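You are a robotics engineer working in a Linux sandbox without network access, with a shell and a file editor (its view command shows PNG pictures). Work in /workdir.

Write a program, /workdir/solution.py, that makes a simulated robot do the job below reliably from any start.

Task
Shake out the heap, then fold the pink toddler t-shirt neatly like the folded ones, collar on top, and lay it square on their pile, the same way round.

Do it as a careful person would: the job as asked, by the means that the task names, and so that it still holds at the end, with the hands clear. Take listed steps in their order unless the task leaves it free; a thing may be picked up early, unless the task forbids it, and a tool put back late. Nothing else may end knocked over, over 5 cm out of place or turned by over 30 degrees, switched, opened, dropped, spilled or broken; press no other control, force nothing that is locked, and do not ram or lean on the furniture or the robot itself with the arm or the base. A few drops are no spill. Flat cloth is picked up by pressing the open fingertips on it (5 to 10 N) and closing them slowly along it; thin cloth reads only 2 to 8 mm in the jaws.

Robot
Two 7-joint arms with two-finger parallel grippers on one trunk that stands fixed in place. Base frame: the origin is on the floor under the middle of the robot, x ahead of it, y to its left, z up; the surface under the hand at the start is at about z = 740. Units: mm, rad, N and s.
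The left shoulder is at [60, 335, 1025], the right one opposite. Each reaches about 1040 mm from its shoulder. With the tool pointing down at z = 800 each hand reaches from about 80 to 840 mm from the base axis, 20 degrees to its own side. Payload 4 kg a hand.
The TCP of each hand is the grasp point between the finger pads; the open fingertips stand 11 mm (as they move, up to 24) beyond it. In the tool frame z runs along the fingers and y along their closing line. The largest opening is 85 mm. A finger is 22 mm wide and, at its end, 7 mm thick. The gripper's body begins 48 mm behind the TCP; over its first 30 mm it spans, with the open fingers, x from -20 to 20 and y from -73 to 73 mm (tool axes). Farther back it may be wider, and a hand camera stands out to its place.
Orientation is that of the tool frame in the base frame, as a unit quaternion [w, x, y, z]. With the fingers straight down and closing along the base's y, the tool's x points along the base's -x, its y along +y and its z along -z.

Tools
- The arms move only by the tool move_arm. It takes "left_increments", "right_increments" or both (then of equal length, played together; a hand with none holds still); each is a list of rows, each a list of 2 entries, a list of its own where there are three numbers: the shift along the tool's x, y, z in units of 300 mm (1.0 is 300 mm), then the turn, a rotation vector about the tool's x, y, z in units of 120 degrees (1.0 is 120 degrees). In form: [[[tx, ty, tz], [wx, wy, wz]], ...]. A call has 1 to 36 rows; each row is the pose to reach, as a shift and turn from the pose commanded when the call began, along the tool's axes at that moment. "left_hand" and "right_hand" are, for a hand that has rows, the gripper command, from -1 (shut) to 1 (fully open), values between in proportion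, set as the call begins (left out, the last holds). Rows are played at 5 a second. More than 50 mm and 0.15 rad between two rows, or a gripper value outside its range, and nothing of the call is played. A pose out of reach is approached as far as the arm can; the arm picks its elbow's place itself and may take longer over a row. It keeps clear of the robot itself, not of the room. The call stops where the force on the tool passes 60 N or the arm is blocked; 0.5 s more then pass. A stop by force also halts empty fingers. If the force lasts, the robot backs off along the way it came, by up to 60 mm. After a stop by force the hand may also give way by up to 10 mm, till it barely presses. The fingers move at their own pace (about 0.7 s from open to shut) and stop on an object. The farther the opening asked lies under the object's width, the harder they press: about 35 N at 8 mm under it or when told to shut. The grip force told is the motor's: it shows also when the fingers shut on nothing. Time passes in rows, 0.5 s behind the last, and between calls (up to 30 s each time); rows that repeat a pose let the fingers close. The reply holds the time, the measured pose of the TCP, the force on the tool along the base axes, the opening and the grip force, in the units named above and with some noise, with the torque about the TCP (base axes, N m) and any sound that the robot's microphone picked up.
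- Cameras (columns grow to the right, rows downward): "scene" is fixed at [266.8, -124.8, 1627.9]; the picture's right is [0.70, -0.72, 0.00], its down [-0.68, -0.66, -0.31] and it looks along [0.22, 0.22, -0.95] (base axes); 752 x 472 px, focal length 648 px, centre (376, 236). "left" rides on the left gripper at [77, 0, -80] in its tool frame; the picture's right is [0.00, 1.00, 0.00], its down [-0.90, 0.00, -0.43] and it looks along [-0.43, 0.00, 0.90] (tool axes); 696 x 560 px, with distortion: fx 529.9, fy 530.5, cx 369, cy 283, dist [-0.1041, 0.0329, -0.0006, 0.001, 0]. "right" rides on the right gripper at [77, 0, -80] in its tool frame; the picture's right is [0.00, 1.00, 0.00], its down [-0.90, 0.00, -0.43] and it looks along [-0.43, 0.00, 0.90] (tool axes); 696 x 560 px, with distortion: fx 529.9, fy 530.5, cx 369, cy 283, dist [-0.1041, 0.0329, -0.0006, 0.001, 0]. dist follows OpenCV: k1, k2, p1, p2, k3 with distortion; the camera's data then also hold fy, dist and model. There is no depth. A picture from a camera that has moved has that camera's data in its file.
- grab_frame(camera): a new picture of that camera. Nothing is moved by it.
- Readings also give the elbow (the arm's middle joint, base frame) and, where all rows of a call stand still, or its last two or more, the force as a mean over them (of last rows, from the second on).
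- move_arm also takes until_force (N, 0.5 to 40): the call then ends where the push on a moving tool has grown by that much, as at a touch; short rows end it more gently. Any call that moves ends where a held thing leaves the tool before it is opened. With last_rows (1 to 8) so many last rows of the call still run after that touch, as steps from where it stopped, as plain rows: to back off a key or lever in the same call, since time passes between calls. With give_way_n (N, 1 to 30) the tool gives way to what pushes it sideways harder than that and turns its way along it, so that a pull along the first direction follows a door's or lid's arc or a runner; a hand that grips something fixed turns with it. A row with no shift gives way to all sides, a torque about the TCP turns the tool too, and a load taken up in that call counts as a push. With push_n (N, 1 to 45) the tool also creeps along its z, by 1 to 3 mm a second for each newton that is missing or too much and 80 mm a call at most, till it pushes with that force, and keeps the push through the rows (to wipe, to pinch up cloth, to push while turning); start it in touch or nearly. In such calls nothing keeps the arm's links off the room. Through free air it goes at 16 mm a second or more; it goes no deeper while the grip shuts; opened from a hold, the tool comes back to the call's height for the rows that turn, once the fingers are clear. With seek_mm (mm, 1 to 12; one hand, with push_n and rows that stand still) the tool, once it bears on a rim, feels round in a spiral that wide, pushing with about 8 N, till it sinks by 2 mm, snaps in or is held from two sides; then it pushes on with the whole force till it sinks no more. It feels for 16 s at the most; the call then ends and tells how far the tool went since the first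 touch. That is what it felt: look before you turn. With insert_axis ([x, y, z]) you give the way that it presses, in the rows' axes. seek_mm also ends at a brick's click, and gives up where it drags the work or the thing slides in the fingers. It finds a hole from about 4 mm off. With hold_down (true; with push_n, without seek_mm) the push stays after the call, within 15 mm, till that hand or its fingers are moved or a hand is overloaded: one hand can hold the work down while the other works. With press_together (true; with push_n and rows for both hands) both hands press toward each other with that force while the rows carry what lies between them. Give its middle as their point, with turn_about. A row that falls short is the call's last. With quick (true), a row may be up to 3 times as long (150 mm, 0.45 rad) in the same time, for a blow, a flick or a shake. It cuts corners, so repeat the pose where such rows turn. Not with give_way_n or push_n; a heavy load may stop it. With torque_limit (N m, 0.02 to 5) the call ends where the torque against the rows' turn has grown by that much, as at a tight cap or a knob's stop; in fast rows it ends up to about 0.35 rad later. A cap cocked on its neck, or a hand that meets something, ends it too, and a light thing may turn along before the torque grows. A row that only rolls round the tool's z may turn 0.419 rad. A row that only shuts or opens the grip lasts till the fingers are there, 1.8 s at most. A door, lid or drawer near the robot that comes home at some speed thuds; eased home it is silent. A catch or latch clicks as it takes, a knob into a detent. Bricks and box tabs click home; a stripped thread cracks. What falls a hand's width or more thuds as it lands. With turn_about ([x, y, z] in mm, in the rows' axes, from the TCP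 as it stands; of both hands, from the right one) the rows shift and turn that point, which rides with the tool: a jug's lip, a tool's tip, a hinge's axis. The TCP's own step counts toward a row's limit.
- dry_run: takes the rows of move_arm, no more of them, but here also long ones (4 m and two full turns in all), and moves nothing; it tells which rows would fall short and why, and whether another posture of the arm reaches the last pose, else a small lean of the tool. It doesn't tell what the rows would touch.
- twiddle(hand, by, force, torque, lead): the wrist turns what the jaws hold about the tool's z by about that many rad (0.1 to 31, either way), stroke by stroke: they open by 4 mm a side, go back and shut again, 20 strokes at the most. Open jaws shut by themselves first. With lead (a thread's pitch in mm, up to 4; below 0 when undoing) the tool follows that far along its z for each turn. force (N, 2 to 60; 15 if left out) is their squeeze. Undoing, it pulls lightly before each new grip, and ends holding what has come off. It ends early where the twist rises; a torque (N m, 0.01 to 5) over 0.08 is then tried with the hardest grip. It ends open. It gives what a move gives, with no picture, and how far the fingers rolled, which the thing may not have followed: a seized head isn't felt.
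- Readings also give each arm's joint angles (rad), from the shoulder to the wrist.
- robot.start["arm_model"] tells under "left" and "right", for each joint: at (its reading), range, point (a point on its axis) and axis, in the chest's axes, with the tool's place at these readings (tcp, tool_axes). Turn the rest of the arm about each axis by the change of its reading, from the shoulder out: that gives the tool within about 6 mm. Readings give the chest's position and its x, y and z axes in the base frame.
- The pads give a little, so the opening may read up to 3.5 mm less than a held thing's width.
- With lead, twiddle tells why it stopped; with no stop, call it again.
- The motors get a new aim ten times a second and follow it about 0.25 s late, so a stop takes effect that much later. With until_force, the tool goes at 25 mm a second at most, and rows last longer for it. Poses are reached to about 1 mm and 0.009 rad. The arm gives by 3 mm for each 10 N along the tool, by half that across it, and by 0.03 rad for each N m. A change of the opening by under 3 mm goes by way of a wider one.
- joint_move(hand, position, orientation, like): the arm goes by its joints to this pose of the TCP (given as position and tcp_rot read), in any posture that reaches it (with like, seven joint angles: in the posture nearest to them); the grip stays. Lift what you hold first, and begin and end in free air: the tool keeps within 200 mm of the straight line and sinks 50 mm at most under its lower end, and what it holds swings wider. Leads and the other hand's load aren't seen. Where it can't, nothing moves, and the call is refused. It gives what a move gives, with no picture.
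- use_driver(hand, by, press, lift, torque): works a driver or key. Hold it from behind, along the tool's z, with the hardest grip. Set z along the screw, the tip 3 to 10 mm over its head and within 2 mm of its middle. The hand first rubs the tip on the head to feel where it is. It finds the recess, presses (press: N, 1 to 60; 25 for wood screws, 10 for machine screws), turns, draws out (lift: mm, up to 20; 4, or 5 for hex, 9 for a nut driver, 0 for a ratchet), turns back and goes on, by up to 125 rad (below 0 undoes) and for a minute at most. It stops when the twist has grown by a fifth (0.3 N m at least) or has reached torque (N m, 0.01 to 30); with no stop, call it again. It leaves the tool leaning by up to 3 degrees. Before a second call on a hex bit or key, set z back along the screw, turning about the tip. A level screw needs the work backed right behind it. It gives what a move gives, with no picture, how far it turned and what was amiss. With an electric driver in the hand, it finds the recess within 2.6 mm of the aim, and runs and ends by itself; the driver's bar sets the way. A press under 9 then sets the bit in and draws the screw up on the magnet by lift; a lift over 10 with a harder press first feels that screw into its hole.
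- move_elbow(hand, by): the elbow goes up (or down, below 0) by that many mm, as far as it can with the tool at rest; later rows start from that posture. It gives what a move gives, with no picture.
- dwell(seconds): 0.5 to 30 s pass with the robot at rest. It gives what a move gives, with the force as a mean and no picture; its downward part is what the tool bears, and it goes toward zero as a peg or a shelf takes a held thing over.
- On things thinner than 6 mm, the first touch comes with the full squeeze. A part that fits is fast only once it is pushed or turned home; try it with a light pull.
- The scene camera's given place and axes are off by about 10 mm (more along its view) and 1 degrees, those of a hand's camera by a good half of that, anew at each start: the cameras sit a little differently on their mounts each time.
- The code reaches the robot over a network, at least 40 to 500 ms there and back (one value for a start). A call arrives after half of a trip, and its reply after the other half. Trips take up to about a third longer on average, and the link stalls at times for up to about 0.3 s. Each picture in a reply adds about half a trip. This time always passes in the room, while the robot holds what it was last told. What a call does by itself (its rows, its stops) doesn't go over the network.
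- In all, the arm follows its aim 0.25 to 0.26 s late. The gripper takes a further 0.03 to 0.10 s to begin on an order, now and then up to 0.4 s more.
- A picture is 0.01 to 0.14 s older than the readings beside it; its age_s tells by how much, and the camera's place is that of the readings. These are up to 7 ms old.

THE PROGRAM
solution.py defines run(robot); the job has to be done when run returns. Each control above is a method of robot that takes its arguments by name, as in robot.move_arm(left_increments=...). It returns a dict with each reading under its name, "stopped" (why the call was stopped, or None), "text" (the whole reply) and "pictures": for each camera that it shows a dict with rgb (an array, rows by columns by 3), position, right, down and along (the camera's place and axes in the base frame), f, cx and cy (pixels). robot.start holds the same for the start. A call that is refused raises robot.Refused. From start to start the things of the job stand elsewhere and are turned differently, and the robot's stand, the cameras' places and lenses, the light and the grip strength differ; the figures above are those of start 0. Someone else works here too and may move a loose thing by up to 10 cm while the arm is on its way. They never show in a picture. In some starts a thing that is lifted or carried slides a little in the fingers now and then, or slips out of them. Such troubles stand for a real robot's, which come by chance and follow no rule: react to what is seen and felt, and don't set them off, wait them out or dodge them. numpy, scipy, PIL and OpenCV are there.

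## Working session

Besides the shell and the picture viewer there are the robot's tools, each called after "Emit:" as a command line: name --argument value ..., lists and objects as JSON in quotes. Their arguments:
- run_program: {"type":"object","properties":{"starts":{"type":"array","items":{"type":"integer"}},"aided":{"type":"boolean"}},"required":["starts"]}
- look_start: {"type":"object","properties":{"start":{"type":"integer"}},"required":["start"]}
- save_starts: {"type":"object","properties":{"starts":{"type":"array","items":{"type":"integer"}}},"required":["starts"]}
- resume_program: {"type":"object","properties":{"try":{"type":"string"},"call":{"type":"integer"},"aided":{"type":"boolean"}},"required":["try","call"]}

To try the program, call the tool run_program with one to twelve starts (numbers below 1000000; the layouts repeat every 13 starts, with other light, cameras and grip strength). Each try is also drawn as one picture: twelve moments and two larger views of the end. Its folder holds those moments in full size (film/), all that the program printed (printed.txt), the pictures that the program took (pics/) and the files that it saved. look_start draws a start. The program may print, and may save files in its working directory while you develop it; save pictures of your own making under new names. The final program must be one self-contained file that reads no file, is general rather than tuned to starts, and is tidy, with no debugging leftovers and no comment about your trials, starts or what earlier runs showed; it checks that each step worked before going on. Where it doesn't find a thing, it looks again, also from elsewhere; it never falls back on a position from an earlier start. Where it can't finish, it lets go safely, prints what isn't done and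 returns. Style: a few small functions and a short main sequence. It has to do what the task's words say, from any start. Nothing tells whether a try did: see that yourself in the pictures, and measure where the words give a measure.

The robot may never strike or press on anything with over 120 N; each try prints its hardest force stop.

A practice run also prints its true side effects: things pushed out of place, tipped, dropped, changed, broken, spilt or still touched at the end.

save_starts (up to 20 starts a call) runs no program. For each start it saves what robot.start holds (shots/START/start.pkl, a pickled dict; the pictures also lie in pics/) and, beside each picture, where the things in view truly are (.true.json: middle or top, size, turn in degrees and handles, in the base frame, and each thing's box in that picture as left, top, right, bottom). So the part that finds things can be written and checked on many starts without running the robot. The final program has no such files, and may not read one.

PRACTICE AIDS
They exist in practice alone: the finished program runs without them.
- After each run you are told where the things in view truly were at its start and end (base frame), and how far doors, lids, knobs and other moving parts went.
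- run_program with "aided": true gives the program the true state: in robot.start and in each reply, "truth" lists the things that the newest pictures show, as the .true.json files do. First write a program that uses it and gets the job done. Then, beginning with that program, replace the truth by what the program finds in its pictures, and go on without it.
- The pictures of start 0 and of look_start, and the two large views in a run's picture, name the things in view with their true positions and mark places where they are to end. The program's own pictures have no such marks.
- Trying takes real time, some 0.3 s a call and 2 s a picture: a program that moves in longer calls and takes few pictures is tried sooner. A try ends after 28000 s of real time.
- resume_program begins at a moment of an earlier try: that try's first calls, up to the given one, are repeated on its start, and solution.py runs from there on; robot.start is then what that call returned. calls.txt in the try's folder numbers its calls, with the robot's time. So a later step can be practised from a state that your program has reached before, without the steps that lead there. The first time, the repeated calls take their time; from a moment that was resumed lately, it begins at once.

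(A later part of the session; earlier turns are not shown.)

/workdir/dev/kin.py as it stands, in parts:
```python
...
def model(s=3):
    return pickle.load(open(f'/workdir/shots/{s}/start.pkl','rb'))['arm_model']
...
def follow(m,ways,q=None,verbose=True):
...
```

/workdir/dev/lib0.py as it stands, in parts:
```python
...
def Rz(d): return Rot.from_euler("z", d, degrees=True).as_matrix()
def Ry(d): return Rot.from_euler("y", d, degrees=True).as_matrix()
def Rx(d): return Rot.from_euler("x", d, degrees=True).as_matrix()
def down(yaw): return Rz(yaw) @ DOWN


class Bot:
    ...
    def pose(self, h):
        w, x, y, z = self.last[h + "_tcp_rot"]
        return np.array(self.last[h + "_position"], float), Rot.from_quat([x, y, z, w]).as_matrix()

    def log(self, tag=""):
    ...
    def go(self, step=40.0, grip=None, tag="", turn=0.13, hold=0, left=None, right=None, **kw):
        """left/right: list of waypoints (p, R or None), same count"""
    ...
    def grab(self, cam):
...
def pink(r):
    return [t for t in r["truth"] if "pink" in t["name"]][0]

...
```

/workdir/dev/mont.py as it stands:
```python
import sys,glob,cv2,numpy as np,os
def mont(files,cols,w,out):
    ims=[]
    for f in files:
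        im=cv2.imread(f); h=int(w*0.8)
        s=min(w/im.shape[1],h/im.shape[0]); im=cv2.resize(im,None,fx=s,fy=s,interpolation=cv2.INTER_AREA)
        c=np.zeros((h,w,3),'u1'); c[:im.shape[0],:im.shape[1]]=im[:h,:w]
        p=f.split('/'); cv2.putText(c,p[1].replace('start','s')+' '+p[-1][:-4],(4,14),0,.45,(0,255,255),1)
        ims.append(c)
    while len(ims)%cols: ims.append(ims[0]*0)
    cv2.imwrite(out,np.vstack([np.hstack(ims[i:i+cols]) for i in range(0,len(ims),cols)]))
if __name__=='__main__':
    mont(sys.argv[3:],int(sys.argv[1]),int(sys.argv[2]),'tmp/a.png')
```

View /workdir/tmp/a.png

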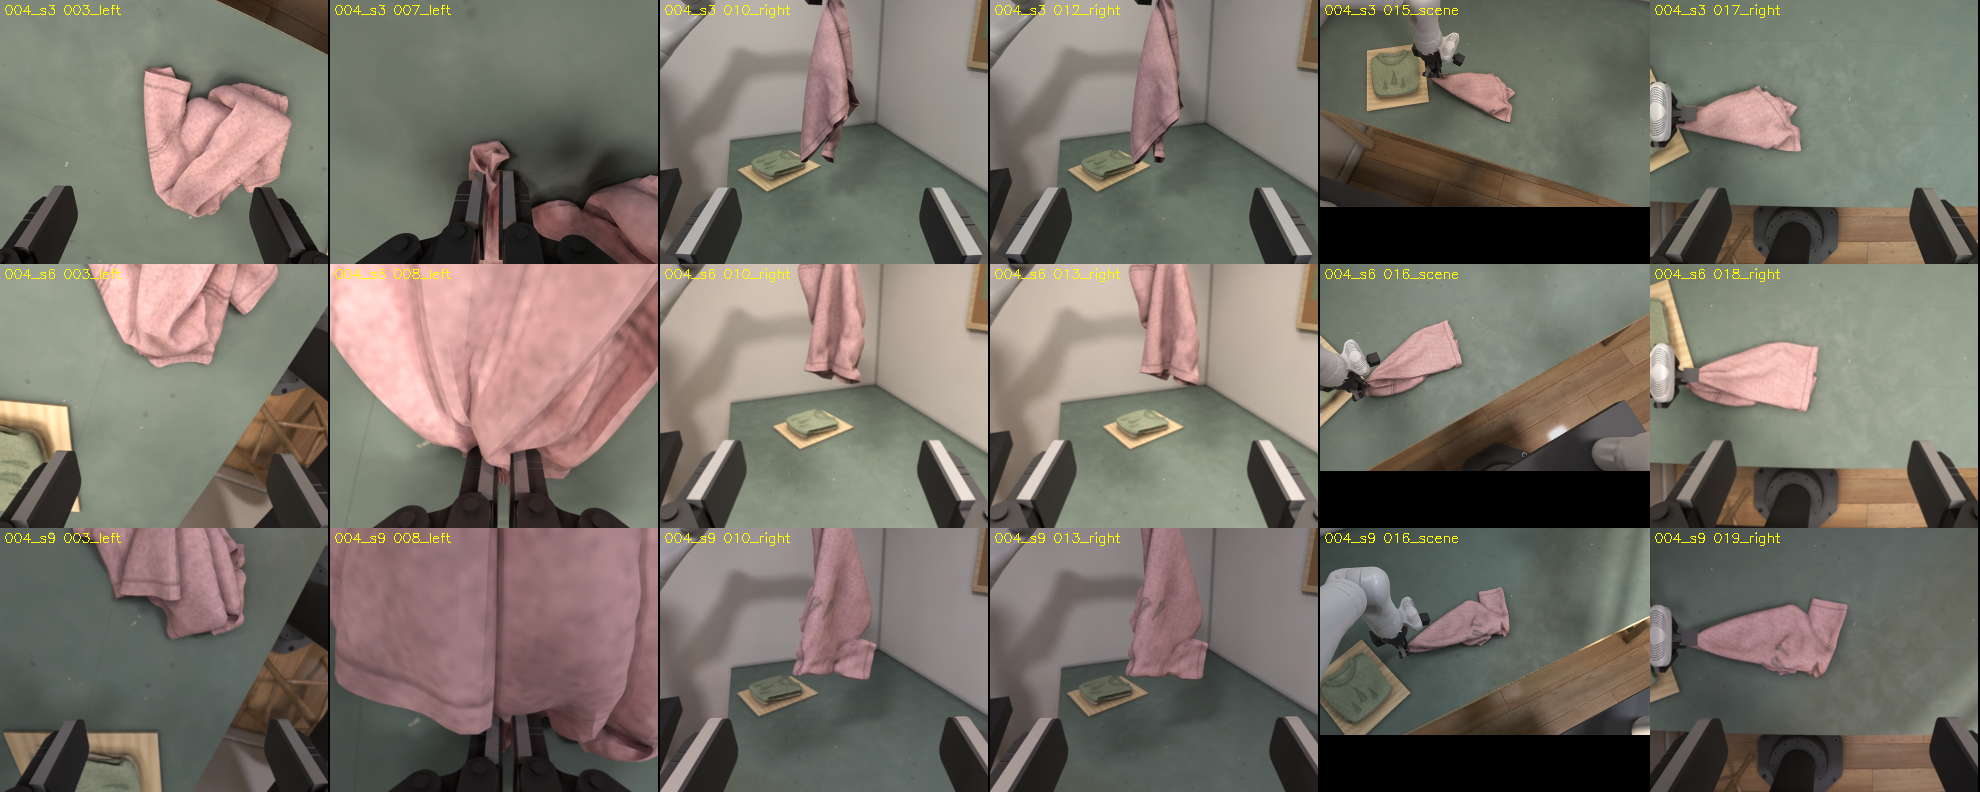

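```bash
cd /workdir; python3 - <<'EOF'
import cv2,numpy as np
a=[cv2.imread(f)[100:380,40:460] for f in ['runs/004_start3/pics/017_right.png','runs/004_start6/pics/018_right.png','runs/004_start9/pics/019_right.png']]
a=[cv2.resize(x,None,fx=1.55,fy=1.55,interpolation=cv2.INTER_CUBIC) for x in a]
b=[cv2.imread(f)[0:360,150:570] for f in ['runs/004_start3/pics/012_right.png','runs/004_start6/pics/013_right.png','runs/004_start9/pics/013_right.png']]
b=[cv2.resize(x,None,fx=1.55,fy=1.55,interpolation=cv2.INTER_CUBIC) for x in b]
cv2.imwrite('tmp/a.png',np.vstack([np.hstack(a),np.hstack(b)]))
EOF
```

```text
(no output)
```

View /workdir/tmp/a.png

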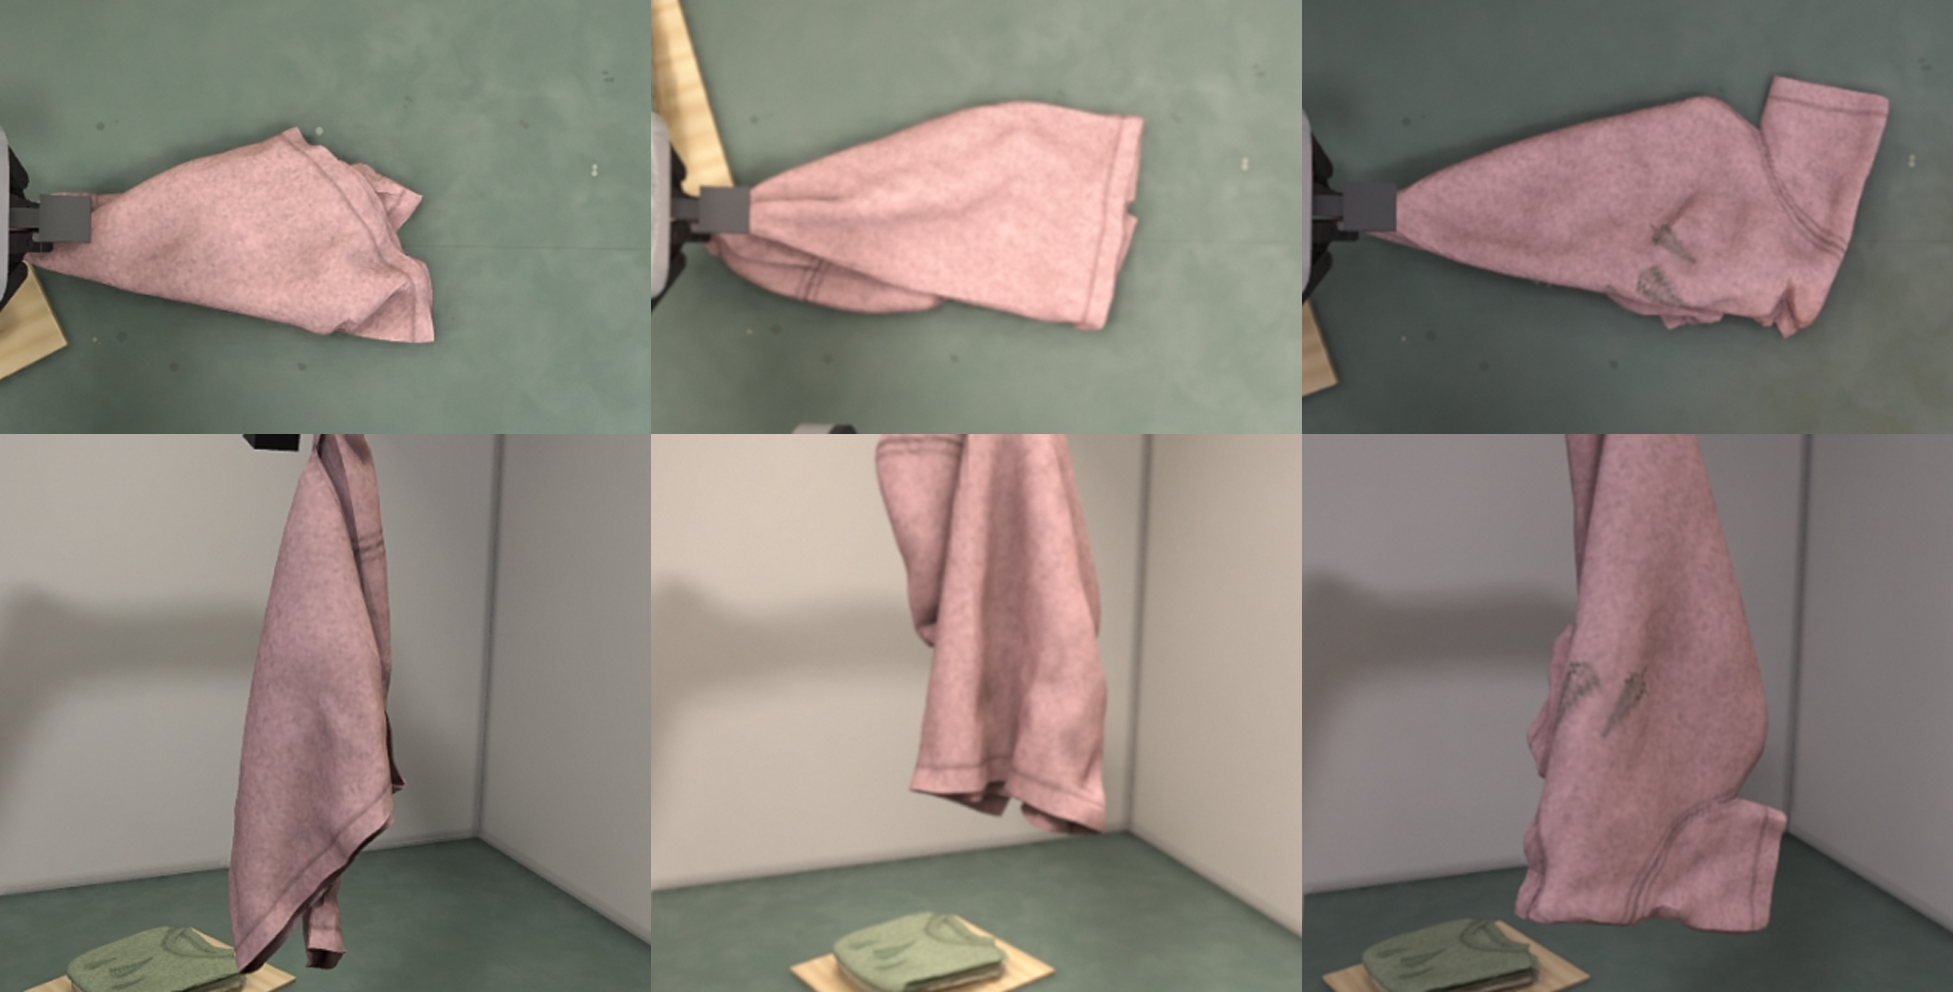

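```bash
cd /workdir; cat > dev/e3.py <<'EOF'
import pickle, builtins
LOG = []
def print(*a): LOG.append(" ".join(str(x) for x in a))

def run(robot):
    b = Bot(robot)
    out = [dict(pic=robot.start["pictures"]["left"], pose=b.pose("left"))]
    def snap():
        out.append(dict(pic=b.grab("left"), pose=b.pose("left")))
    b.go(left=[([580, 250, 1080], Rx(-10) @ down(90))], right=[([450, -400, 1050], down(-90))], step=48)
    snap()
    b.go(left=[([540, 330, 1150], Ry(-25) @ down(179))], step=48)
    snap()
    b.go(left=[([540, 150, 1100], Rx(15) @ down(260))], step=48)
    snap()
    b.go(left=[([510, -30, 1230], Ry(-25) @ down(180))], step=48)
    snap()
    print(b.last["text"])
    pickle.dump(dict(views=out, truth=robot.start["truth"]), open("views.pkl", "wb"))
    if abs(pink(robot.start)["centre"][0] - 502) < 1:
        b.go(left=[([550, 200, 950], down(180))], right=[([550, -300, 950], down(-179))], step=48)
        def rows(h, ways):
            p0, R0 = b.pose(h)
            return [[list(map(float, R0.T @ (np.array(p) - p0) / 300)), list(map(float, Rot.from_matrix(R0.T @ R).as_rotvec() / (2 * np.pi / 3)))] for p, R in ways]
        for yl, yr in ((180, -180), (270, -270), (90, -90), (90, -270), (180, -90)):
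            for ang in (0, 80):
                u = Rz(ang) @ np.array([0, 1, 0])
                c = np.array([550, -30, 850])
                ds = [400, 350, 300, 280, 260, 240, 220, 200, 180, 160, 150, 140, 130, 120, 110, 100, 90, 80]
                try:
                    r = robot.dry_run(left_increments=rows("left", [(c + u * d / 2, down(yl + ang - 1)) for d in ds]), right_increments=rows("right", [(c - u * d / 2, down(yr + ang + 1)) for d in ds]))
                    print(yl, yr, ang, r["text"][:700])
                except robot.Refused as e:
                    print("refused", e)
    open("log.txt", "w").write("\n".join(LOG))
EOF
cat dev/lib0.py dev/e3.py > solution.py; cd dev; python3 - <<'EOF'
from kin import *
M=model()
follow(M['left'],[([580, 250, 1080], Rx(-10) @ down(90)),([540, 330, 1150], Ry(-25) @ down(179)),([540, 150, 1100], Rx(15) @ down(260)),([510, -30, 1230], Ry(-25) @ down(180))])
EOF
```

```text
[ 580.  250. 1080.] err 0 worst 0 [-0.07  0.53 -0.23  1.07 -0.06  1.53  1.45] elbow [ 269.  351. 1389.] wrist [ 580.  304. 1385.] ymax 358 zmax 1412
[ 540.  330. 1150.] err 0 worst 0 [ 0.01  0.08  0.01  1.53 -0.    1.09  0.02] elbow [  95.  335. 1444.] wrist [ 409.  330. 1431.] ymax 353 zmax 1444
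[ 540.  150. 1100.] err 0 worst 0 [ 0.53  0.58  0.08  0.91  0.19  1.76 -1.83] elbow [ 263.  217. 1376.] wrist [ 540.   70. 1399.] ymax 340 zmax 1444
[ 510.  -30. 1230.] err 0 worst 0 [ 0.76  0.47 -0.2   0.76  0.43  1.64 -0.83] elbow [ 201.  205. 1401.] wrist [ 379.  -30. 1511.] ymax 335 zmax 1511
```

Emit:
run_program --starts '[0,1,4,7,8,10]' --aided true

```text
start 0: the program ran to its end; ended at 20 s after 19 calls; force stops 0; side effects: none; picture: runs/005_start0/film.png
truly, at the start (base frame, mm): pink toddler t-shirt middle [502.0, -29.0, 759.0], its own corners (two of the hem, then the upper outer ends) [[484.0, -30.0, 741.0], [522.0, 65.0, 749.0], [499.0, 11.0, 750.0], [483.0, -128.0, 741.0]], the middle of its top edge [607.0, 26.0, 742.0], 32% lying open; folded toddler t-shirt middle [628.0, 321.0, 776.0], turned -103.0 degrees; folded toddler t-shirt middle [637.0, 315.0, 756.0], turned -106.0 degrees; shirt board middle [635.0, 325.0, 743.0], turned -104.0 degrees
truly, at the end (base frame, mm): pink toddler t-shirt middle [502.0, -29.0, 759.0], its own corners (two of the hem, then the upper outer ends) [[484.0, -30.0, 741.0], [522.0, 65.0, 749.0], [499.0, 11.0, 750.0], [483.0, -128.0, 741.0]], the middle of its top edge [607.0, 26.0, 742.0], 32% lying open; folded toddler t-shirt middle [628.0, 321.0, 776.0], turned -103.0 degrees; folded toddler t-shirt middle [637.0, 315.0, 756.0], turned -106.0 degrees; shirt board middle [635.0, 325.0, 743.0], turned -104.0 degrees

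start 1: the program ran to its end; ended at 12 s after 8 calls; force stops 0; side effects: none; picture: runs/005_start1/film.png
truly, at the start (base frame, mm): pink toddler t-shirt middle [514.0, -7.0, 761.0], its own corners (two of the hem, then the upper outer ends) [[596.0, -28.0, 743.0], [587.0, 50.0, 743.0], [515.0, 74.0, 741.0], [511.0, -87.0, 741.0]], the middle of its top edge [487.0, 37.0, 741.0], 25% lying open; folded toddler t-shirt middle [625.0, 374.0, 776.0], turned -65.0 degrees
truly, at the end (base frame, mm): pink toddler t-shirt middle [514.0, -7.0, 761.0], its own corners (two of the hem, then the upper outer ends) [[596.0, -28.0, 743.0], [587.0, 50.0, 743.0], [515.0, 74.0, 741.0], [511.0, -87.0, 741.0]], the middle of its top edge [487.0, 37.0, 741.0], 25% lying open

start 4: the program ran to its end; ended at 14 s after 8 calls; force stops 0; side effects: none; picture: runs/005_start4/film.png
truly, at the start (base frame, mm): pink toddler t-shirt middle [518.0, -34.0, 761.0], its own corners (two of the hem, then the upper outer ends) [[461.0, 29.0, 743.0], [426.0, -41.0, 743.0], [472.0, -101.0, 741.0], [565.0, 31.0, 741.0]], the middle of its top edge [516.0, -86.0, 741.0], 25% lying open; folded toddler t-shirt middle [651.0, 356.0, 776.0], turned -103.0 degrees; folded toddler t-shirt middle [659.0, 350.0, 756.0], turned -105.0 degrees; shirt board middle [657.0, 360.0, 743.0], turned -104.0 degrees
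truly, at the end (base frame, mm): pink toddler t-shirt middle [518.0, -34.0, 761.0], its own corners (two of the hem, then the upper outer ends) [[461.0, 29.0, 743.0], [426.0, -41.0, 743.0], [472.0, -101.0, 741.0], [565.0, 31.0, 741.0]], the middle of its top edge [516.0, -86.0, 741.0], 25% lying open

start 7: the program ran to its end; ended at 13 s after 8 calls; force stops 0; side effects: none; picture: runs/005_start7/film.png
truly, at the start (base frame, mm): pink toddler t-shirt middle [533.0, -14.0, 761.0], its own corners (two of the hem, then the upper outer ends) [[507.0, -95.0, 743.0], [584.0, -91.0, 743.0], [614.0, -21.0, 741.0], [453.0, -5.0, 741.0]], the middle of its top edge [579.0, 9.0, 741.0], 24% lying open; folded toddler t-shirt middle [598.0, 450.0, 776.0], turned -61.0 degrees; folded toddler t-shirt middle [602.0, 460.0, 756.0], turned -63.0 degrees; shirt board middle [600.0, 457.0, 743.0], turned -62.0 degrees
truly, at the end (base frame, mm): pink toddler t-shirt middle [533.0, -14.0, 761.0], its own corners (two of the hem, then the upper outer ends) [[507.0, -95.0, 743.0], [584.0, -91.0, 743.0], [614.0, -21.0, 741.0], [453.0, -5.0, 741.0]], the middle of its top edge [579.0, 9.0, 741.0], 24% lying open

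start 8: the program ran to its end; ended at 13 s after 8 calls; force stops 0; side effects: none; picture: runs/005_start8/film.png
truly, at the start (base frame, mm): pink toddler t-shirt middle [540.0, -17.0, 759.0], its own corners (two of the hem, then the upper outer ends) [[558.0, -22.0, 741.0], [491.0, -99.0, 749.0], [529.0, -56.0, 750.0], [590.0, 70.0, 741.0]], the middle of its top edge [423.0, -35.0, 742.0], 32% lying open; folded toddler t-shirt middle [522.0, 421.0, 776.0], turned -86.0 degrees; folded toddler t-shirt middle [532.0, 427.0, 756.0], turned -89.0 degrees
truly, at the end (base frame, mm): pink toddler t-shirt middle [540.0, -17.0, 759.0], its own corners (two of the hem, then the upper outer ends) [[558.0, -22.0, 741.0], [491.0, -99.0, 749.0], [529.0, -56.0, 750.0], [590.0, 70.0, 741.0]], the middle of its top edge [423.0, -35.0, 742.0], 32% lying open

start 10: the program ran to its end; ended at 16 s after 8 calls; force stops 0; side effects: none; picture: runs/005_start10/film.png
truly, at the start (base frame, mm): pink toddler t-shirt middle [500.0, -22.0, 759.0], its own corners (two of the hem, then the upper outer ends) [[483.0, -16.0, 741.0], [552.0, 59.0, 749.0], [512.0, 17.0, 750.0], [447.0, -108.0, 741.0]], the middle of its top edge [618.0, -8.0, 742.0], 32% lying open; folded toddler t-shirt middle [544.0, 453.0, 776.0], turned -84.0 degrees; folded toddler t-shirt middle [554.0, 460.0, 756.0], turned -86.0 degrees; shirt board middle [549.0, 458.0, 743.0], turned -85.0 degrees
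truly, at the end (base frame, mm): pink toddler t-shirt middle [500.0, -22.0, 759.0], its own corners (two of the hem, then the upper outer ends) [[483.0, -16.0, 741.0], [552.0, 59.0, 749.0], [512.0, 17.0, 750.0], [447.0, -108.0, 741.0]], the middle of its top edge [618.0, -8.0, 742.0], 32% lying open
```

```bash
cd /workdir; ls runs/005_start0; grep -v centre runs/005_start0/log.txt | cut -c1-420 | tail -42; python3 dev/mont.py 5 330 $(ls runs/005_start{0,7,8}/pics/*left.png)
```

```text
calls.txt
film
film.png
log.txt
pics
printed.txt
solution.py
views.pkl
#1  t=3.3 real=2 stop=None | l [580.8, 249.6, 1080.8] F[0.7, 0.2, -0.5] w85.1 g0 | r [449.8, -400.5, 1049.9] F[-0.1, 1.3, -0.2] w85.2 g0
#2 grab left real=4
#3  t=7.0 real=6 stop=None | l [539.3, 330.9, 1149.9] F[-0.2, -0.3, -0.5] w85.1 g0 | r [450.0, -400.2, 1049.9] F[-0.2, -0.5, -0.5] w85.2 g0
#4 grab left real=8
#5  t=10.6 real=10 stop=None | l [539.2, 149.5, 1097.9] F[-0.7, 0.1, -0.4] w85.1 g0 | r [449.9, -400.2, 1050.0] F[-0.6, 0.2, 0.3] w85.2 g0
#6 grab left real=11
#7  t=14.0 real=14 stop=None | l [509.0, -29.9, 1230.9] F[0.2, 0.4, 0.4] w85.1 g0 | r [450.0, -400.2, 1050.0] F[0.1, -0.2, -1.1] w85.2 g0
#8 grab left real=15
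time: 14.0
left_position: [509.0, -29.9, 1230.9]
left_tcp_rot: [-0.001, 0.975, 0.0, 0.221]
left_force: [0.2, 0.4, 0.4]
left_moment: [0.0, 0.03, 0.04]
left_gripper_width: 85.1
left_gripper_force: 0.0
left_joint angles: [0.81, 0.454, -0.082, 0.77, 0.375, 1.62, -0.805]
left_elbow: [190.5, 201.3, 1403.0]
right_position: [450.0, -400.2, 1050.0]
right_tcp_rot: [-0.003, 0.707, 0.707, -0.001]
right_force: [0.1, -0.2, -1.1]
right_moment: [-0.01, 0.03, 0.03]
right_gripper_width: 85.2
right_gripper_force: 0.0
right_joint angles: [-0.843, 0.346, -0.913, 1.571, 0.274, 1.367, 1.473]
right_elbow: [147.7, -438.4, 1421.8]
left joints allow a turn about the tool's z of: [4.014, -2.443]
chest position: [0.0, 0.1, 1024.7]
chest axes: [[1.0, 0.0, 0.0], [0.0, 1.0, 0.0], [0.0, 0.0, 1.0]]
#9  t=17.6 real=17 stop=None | l [549.5, 199.3, 949.3] F[0.6, 0.4, 0.4] w85.1 g0 | r [550.1, -299.6, 949.9] F[1.4, -0.8, -0.7] w85.2 g0
180 -180 0 every row is in reach
180 -180 80 right hand would fall short: row 1 (row 1: joint 4 at its end (1 is at the shoulder); short by 16.0 mm and 0.07 rad; another posture of the arm reaches the last pose)
270 -270 0 every row is in reach
270 -270 80 right hand would fall short: row 1 (row 1: joint 4 at its end (1 is at the shoulder); short by 15.0 mm and 0.0 rad; another posture of the arm reaches the last pose)
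90 -90 0 every row is in reach
90 -90 80 right hand would fall short: row 1 (row 1: joint 4 at its end (1 is at the shoulder); short by 15.0 mm and 0.122 rad; another posture of the arm reaches the last pose)
90 -270 0 left hand would fall short: row 16 (row 16: the arm would meet the other arm; short by 5.0 mm and 0.0 rad; another posture of the arm reaches the last pose)
90 -270 80 right hand would fall short: row 1 (row 1: joint 4 at its end (1 is at the shoulder); short by 13.0 mm and 0.017 rad; another posture of the arm reaches the last pose)
180 -90 0 left hand would fall short: row 16 (row 16: the arm would meet the other arm; short by 3.0 mm and 0.0 rad; another posture of the arm reaches the last pose)
180 -90 80 right hand would fall short: row 1 (row 1: joint 4 at its end (1 is at the shoulder); short by 15.0 mm and 0.122 rad; another posture of the arm reaches the last pose)
```

View /workdir/tmp/a.png

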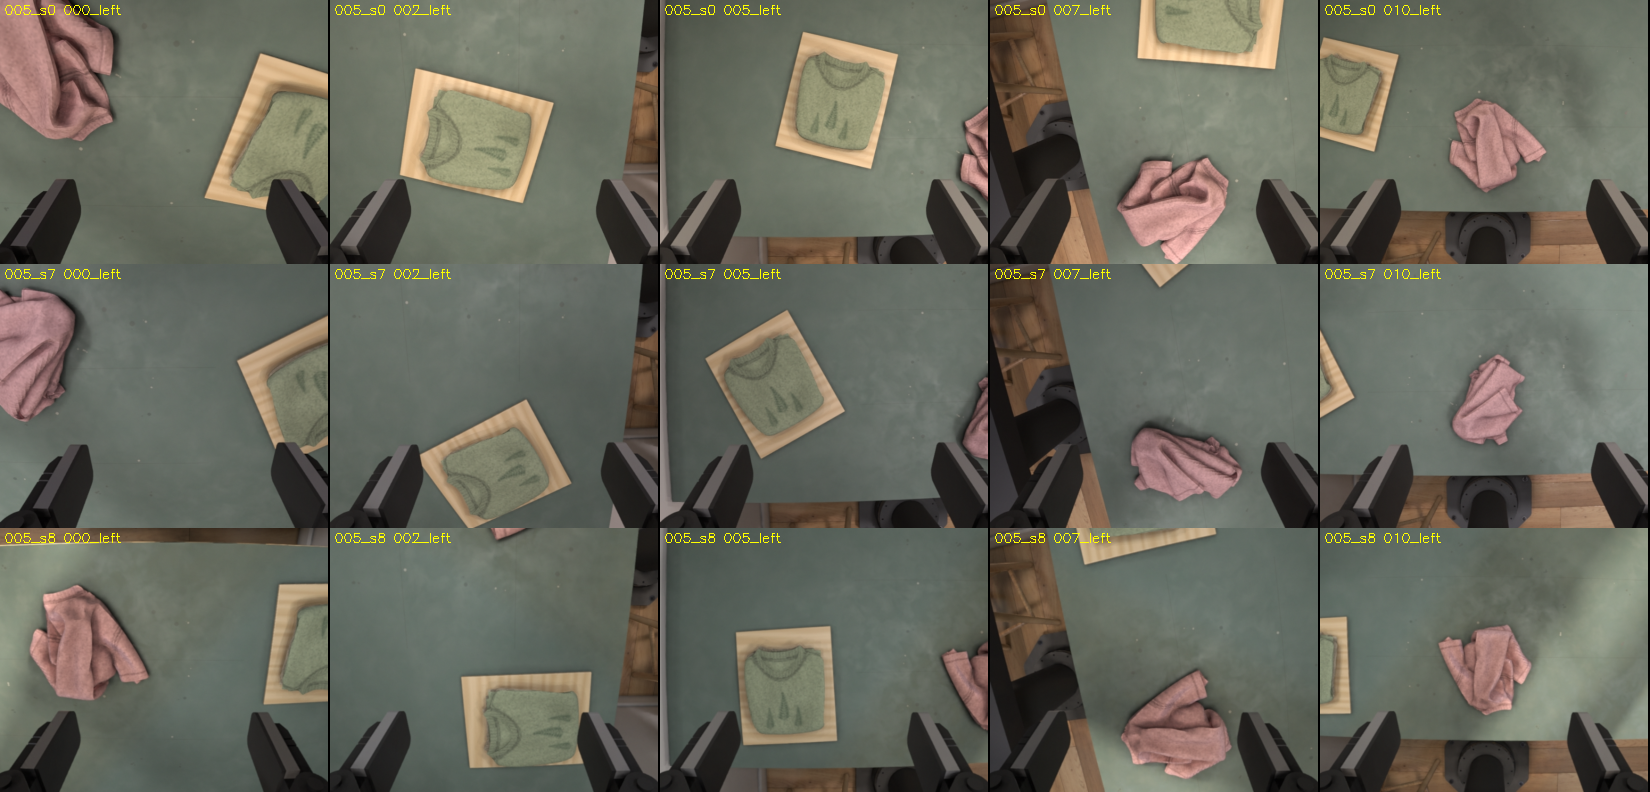

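```bash
cd /workdir; cat > dev/vis.py <<'EOF'
import numpy as np, cv2, pickle
from scipy.spatial.transform import Rotation as Rot
from scipy.optimize import least_squares
from scipy import ndimage as ndi
TABLE=740.
X0,Y0,NX,NY=1000,700,700,1200   # map: row = X0-x, col = Y0-y

def camera(pic, mount):
    axes=np.array([pic["right"],pic["down"],pic["along"]],float).T
    return np.array(pic["position"])+axes@mount[:3], axes@Rot.from_rotvec(mount[3:6]).as_matrix()
def intr(pic,mount):
    s=1+mount[6]
    return np.array([[pic["f"]*s,0,pic["cx"]],[0,pic.get("fy",pic["f"])*s,pic["cy"]],[0,0,1]]), np.array(pic.get("dist",np.zeros(5)),float)
def project(pic,mount,P):
    c,A=camera(pic,mount); K,d=intr(pic,mount)
    q=(P-c)@A; x,y=q[...,0]/q[...,2],q[...,1]/q[...,2]; r=x*x+y*y
    k=1+r*(d[0]+r*(d[1]+r*d[4]))
    return np.stack([K[0,0]*(x*k+2*d[2]*x*y+d[3]*(r+2*x*x))+K[0,2],K[1,1]*(y*k+d[2]*(r+2*y*y)+2*d[3]*x*y)+K[1,2]],-1)
def rays(pic,mount,uv):
    c,A=camera(pic,mount); K,d=intr(pic,mount)
    n=cv2.undistortPoints(np.array(uv,float).reshape(-1,1,2),K,d)[:,0]
    return c,np.c_[n,np.ones(len(n))]@A.T
def ground(pic,mount,uv,z):
    c,d=rays(pic,mount,uv); return (c+d*((z-c[2])/d[:,2:]))[:,:2]
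def ortho(pic,mount,z=TABLE):
    r,c=np.mgrid[:NX,:NY]
    uv=project(pic,mount,np.dstack([X0-r,Y0-c,np.full(r.shape,z)]).astype(float)).astype('f4')
    return cv2.remap(pic["rgb"],uv,None,cv2.INTER_LINEAR),uv
EOF
cd dev; python3 - <<'EOF'
from vis import *
sift=cv2.SIFT_create(contrastThreshold=0.02)
for s in [0,1,4,7,8,10]:
    D=pickle.load(open(f'../runs/005_start{s}/views.pkl','rb')); V=[v['pic'] for v in D['views']]
    m0=np.zeros(7); F=[]
    for p in V:
        o,uv=ortho(p,m0); g=np.log(o.mean(2).astype('f4')+5)
        ok=(uv[...,0]>3)&(uv[...,0]<692)&(uv[...,1]>3)&(uv[...,1]<556)&(o.max(2)>45); ok[X0-370:]=0; ok[:,:30]=0
        ok=cv2.erode(ok.astype('u1'),np.ones((15,15)))
        g=np.clip(128+600*(g-cv2.GaussianBlur(g,(0,0),15)),0,255).astype('u1')
        k,d=sift.detectAndCompute(g,ok); xy=np.array([q.pt for q in k])
        F.append((xy,d,project(p,m0,np.c_[X0-xy[:,1],Y0-xy[:,0],np.full(len(xy),TABLE)])))
    M=[]
    for i in range(5):
        for j in range(i):
            mask=(np.linalg.norm(F[i][0][:,None]-F[j][0][None],axis=2)<60).astype('u1')
            mm=cv2.BFMatcher().knnMatch(F[i][1],F[j][1],2,mask)
            g=[(m[0].queryIdx,m[0].trainIdx) for m in mm if len(m)==2 and m[0].distance<0.6*m[1].distance]
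            if len(g)>3: g=np.array(g); M.append((i,j,F[i][2][g[:,0]],F[j][2][g[:,1]]))
    def gaps(m):
        out=[];zs=[]
        for i,j,a,b in M:
            c1,d1=rays(V[i],m,a); c2,d2=rays(V[j],m,b); n=np.cross(d1,d2); 
            out.append(n@(c1-c2)/np.linalg.norm(n,axis=1))
            t=np.einsum('ij,ij->i',np.cross(c2-c1,d2),n)/(n*n).sum(1); zs.append(c1[2]+t*d1[:,2])
        return np.concatenate(out),np.concatenate(zs)
    sig=np.array([6,6,6,.012,.012,.012,.01]); m=m0
    for fs in (5,1,0.4):
        m=least_squares(lambda m:np.r_[gaps(m)[0],0.4*m/sig],m,loss='cauchy',f_scale=fs,x_scale=sig).x
    g,z=gaps(m); inl=np.abs(g)<0.7
    print(s,len(g),inl.sum(),'med0 %.2f med %.2f'%(np.median(np.abs(gaps(m0)[0])),np.median(np.abs(g))),np.round(m[:3],1),np.round(np.degrees(m[3:6]),2),round(m[6],4),'z',np.round(np.percentile(z[inl],[10,25,50,75,90])))
    pickle.dump(m,open(f'../tmp/m{s}.pkl','wb'))
EOF
```

```text
0 2043 1800 med0 5.32 med 0.16 [-0.2  2.5  6.8] [-0.34  0.16 -0.02] -0.0034 z [741. 777. 782. 784. 785.]
1 1546 1287 med0 2.20 med 0.18 [-2.7 -2.6  2. ] [-0.29  0.05 -0.16] -0.0057 z [740. 769. 781. 783. 786.]
4 1604 1397 med0 8.87 med 0.15 [  2.7  -4.5 -11.5] [ 0.1   0.19 -0.46] 0.0012 z [740. 772. 780. 783. 786.]
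7 1012 818 med0 3.65 med 0.20 [-3.3  3.   1.2] [0.   0.39 0.4 ] -0.0 z [740. 771. 782. 784. 787.]
8 676 519 med0 10.27 med 0.25 [ 5.  -0.7 -6. ] [ 0.32  0.26 -0.41] -0.0019 z [740. 747. 779. 782. 784.]
10 781 669 med0 0.90 med 0.15 [-0.5  4.7 -1.7] [ 0.29  0.47 -0.1 ] 0.0016 z [741. 777. 781. 784. 787.]
```

```bash
cd /workdir/dev; python3 - <<'EOF'
from vis import *
ims=[]
for s in [0,1,4,7,8,10]:
    D=pickle.load(open(f'../runs/005_start{s}/views.pkl','rb')); V=[v['pic'] for v in D['views']]
    m=pickle.load(open(f'../tmp/m{s}.pkl','rb'))
    o,uv=ortho(V[4],m,745); o2,_=ortho(V[2],m,746)
    L=np.log(cv2.GaussianBlur(o,(0,0),1.2).astype('f4')+4); a=L[...,0]-L[...,1]; b=L[...,2]-L[...,1]
    L2=np.log(cv2.GaussianBlur(o2,(0,0),1.2).astype('f4')+4); a2=L2[...,0]-L2[...,1]; b2=L2[...,2]-L2[...,1]
    tab=(slice(200,600),slice(850,1050))
    ta,tb=np.median(a[tab]),np.median(b[tab])
    T=[t for t in D['truth'] if 'pink' in t['name']][0]['centre']; r,c=int(X0-T[0]),int(Y0-T[1])
    P=(slice(r-30,r+30),slice(c-30,c+30))
    t=[t for t in D['truth'] if 'folded' in t['name']][0]; r2,c2=int(X0-t['centre'][0]),int(Y0-t['centre'][1])
    G=(slice(r2-40,r2+40),slice(c2-40,c2+40))
    wood=(a2-ta>0.25)&(b2-tb<-0.15); wood[X0-370:]=0; wood[:,520:]=0
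    f=lambda x:np.round(np.percentile(x,[1,50,99]),2)
    print(s,'table',round(ta,2),round(tb,2),f(a[tab]-ta),f(b[tab]-tb),'pink',f(a[P]-ta),f(b[P]-tb),'green',f(a2[G]-ta),f(b2[G]-tb),'wood',f(a2[wood]-ta),f(b2[wood]-tb))
    print('   pink L',f(L[P][...,1]),'tab L',f(L[tab][...,1]))
EOF
```

```text
0 table -0.05 -0.11 [-0.02  0.    0.12] [-0.02  0.    0.03] pink [0.32 0.34 0.39] [0.05 0.07 0.08] green [0.   0.05 0.06] [-0.14 -0.13 -0.11] wood [0.25 0.25 0.25] [-0.17 -0.16 -0.16]
   pink L [4.66 4.96 5.06] tab L [4.58 4.83 4.96]
1 table -0.1 -0.01 [-0.02  0.    0.07] [-0.02  0.    0.03] pink [0.32 0.33 0.37] [0.06 0.07 0.09] green [0.   0.05 0.06] [-0.14 -0.12 -0.11] wood [0.25 0.25 0.25] [-0.18 -0.17 -0.15]
   pink L [4.71 5.08 5.14] tab L [4.84 4.96 5.02]Traceback (most recent call last):
  File "<stdin>", line 17, in <module>
  File "<stdin>", line 16, in <lambda>
    return _quantile_unchecked(
        a, q, axis, out, overwrite_input, method, keepdims, weights)
    return _ureduce(a,
                    func=_quantile_ureduce_func,
    ...<5 lines>...
                    overwrite_input=overwrite_input,
                    method=method)
    r = func(a, **kwargs)
    result = _quantile(arr,
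                       quantiles=q,
    ...<2 lines>...
                       out=out,
                       weights=wgt)
    slices_having_nans = np.isnan(arr[-1, ...])
                                  ~~~^^^^^^^^^
IndexError: index -1 is out of bounds for axis 0 with size 0
```

```bash
cd /workdir/dev; python3 - <<'EOF'
from vis import *
ims=[]
for s in [0,1,4,7,8,10]:
    D=pickle.load(open(f'../runs/005_start{s}/views.pkl','rb')); V=[v['pic'] for v in D['views']]
    m=pickle.load(open(f'../tmp/m{s}.pkl','rb'))
    o,uv=ortho(V[4],m,745); o2,_=ortho(V[2],m,746)
    L=np.log(cv2.GaussianBlur(o,(0,0),1.2).astype('f4')+4); a=L[...,0]-L[...,1]; b=L[...,2]-L[...,1]
    L2=np.log(cv2.GaussianBlur(o2,(0,0),1.2).astype('f4')+4); a2=L2[...,0]-L2[...,1]; b2=L2[...,2]-L2[...,1]
    tab=(slice(200,600),slice(850,1000))
    ta,tb=np.median(a[tab]),np.median(b[tab])
    T=[t for t in D['truth'] if 'pink' in t['name']][0]['centre']; r,c=int(X0-T[0]),int(Y0-T[1])
    P=(slice(r-30,r+30),slice(c-30,c+30))
    t=[t for t in D['truth'] if 'folded' in t['name']][0]; r2,c2=int(X0-t['centre'][0]),int(Y0-t['centre'][1])
    G=(slice(r2-40,r2+40),slice(c2-40,c2+40))
    wood=(a2-ta>0.15)&(b2-tb<-0.1); wood[X0-370:]=0; wood[:,520:]=0
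    f=lambda x:np.round(np.percentile(x,[1,50,99]),2)
    print(s,'table %.2f %.2f'%(ta,tb),f(a[tab]-ta),f(b[tab]-tb),'pink',f(a[P]-ta),f(b[P]-tb),'green',f(a2[G]-ta),f(b2[G]-tb),'wood',f(a2[wood]-ta),f(b2[wood]-tb))
    a[:,:520]=a2[:,:520]; b[:,:520]=b2[:,:520]
    ims.append(np.hstack([np.clip(100+400*(a-ta),0,255),np.clip(150+500*(b-tb),0,255)])[150:].astype('u1')[::3,::3])
cv2.imwrite('../tmp/a.png',np.hstack([np.vstack(ims[:3]),np.vstack(ims[3:])]))
EOF
```

```text
0 table -0.05 -0.11 [-0.02  0.    0.12] [-0.02  0.    0.02] pink [0.32 0.33 0.39] [0.05 0.07 0.08] green [0.   0.05 0.06] [-0.14 -0.13 -0.11] wood [0.16 0.22 0.24] [-0.18 -0.14 -0.1 ]
1 table -0.10 -0.01 [-0.02  0.    0.02] [-0.02  0.    0.03] pink [0.32 0.33 0.37] [0.06 0.07 0.09] green [0.   0.05 0.06] [-0.14 -0.12 -0.11] wood [0.16 0.22 0.25] [-0.17 -0.14 -0.1 ]
4 table -0.07 -0.07 [-0.04  0.    0.05] [-0.05  0.    0.03] pink [0.31 0.32 0.38] [0.06 0.09 0.11] green [-0.02  0.03  0.05] [-0.13 -0.11 -0.1 ] wood [0.16 0.21 0.23] [-0.17 -0.13 -0.1 ]
7 table -0.06 -0.07 [-0.02  0.    0.08] [-0.01  0.    0.02] pink [0.32 0.33 0.38] [0.06 0.08 0.09] green [-0.    0.05  0.06] [-0.13 -0.12 -0.1 ] wood [0.16 0.22 0.26] [-0.2  -0.15 -0.11]
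8 table -0.06 -0.13 [-0.02  0.    0.09] [-0.02  0.    0.07] pink [0.33 0.35 0.41] [0.05 0.06 0.09] green [-0.04  0.01  0.02] [-0.08 -0.06 -0.05] wood [0.16 0.2  0.22] [-0.14 -0.12 -0.1 ]
10 table -0.11 0.01 [-0.02  0.    0.14] [-0.03  0.    0.03] pink [0.33 0.35 0.38] [0.05 0.06 0.08] green [0.   0.05 0.06] [-0.13 -0.12 -0.11] wood [0.16 0.23 0.27] [-0.2  -0.15 -0.11]
```

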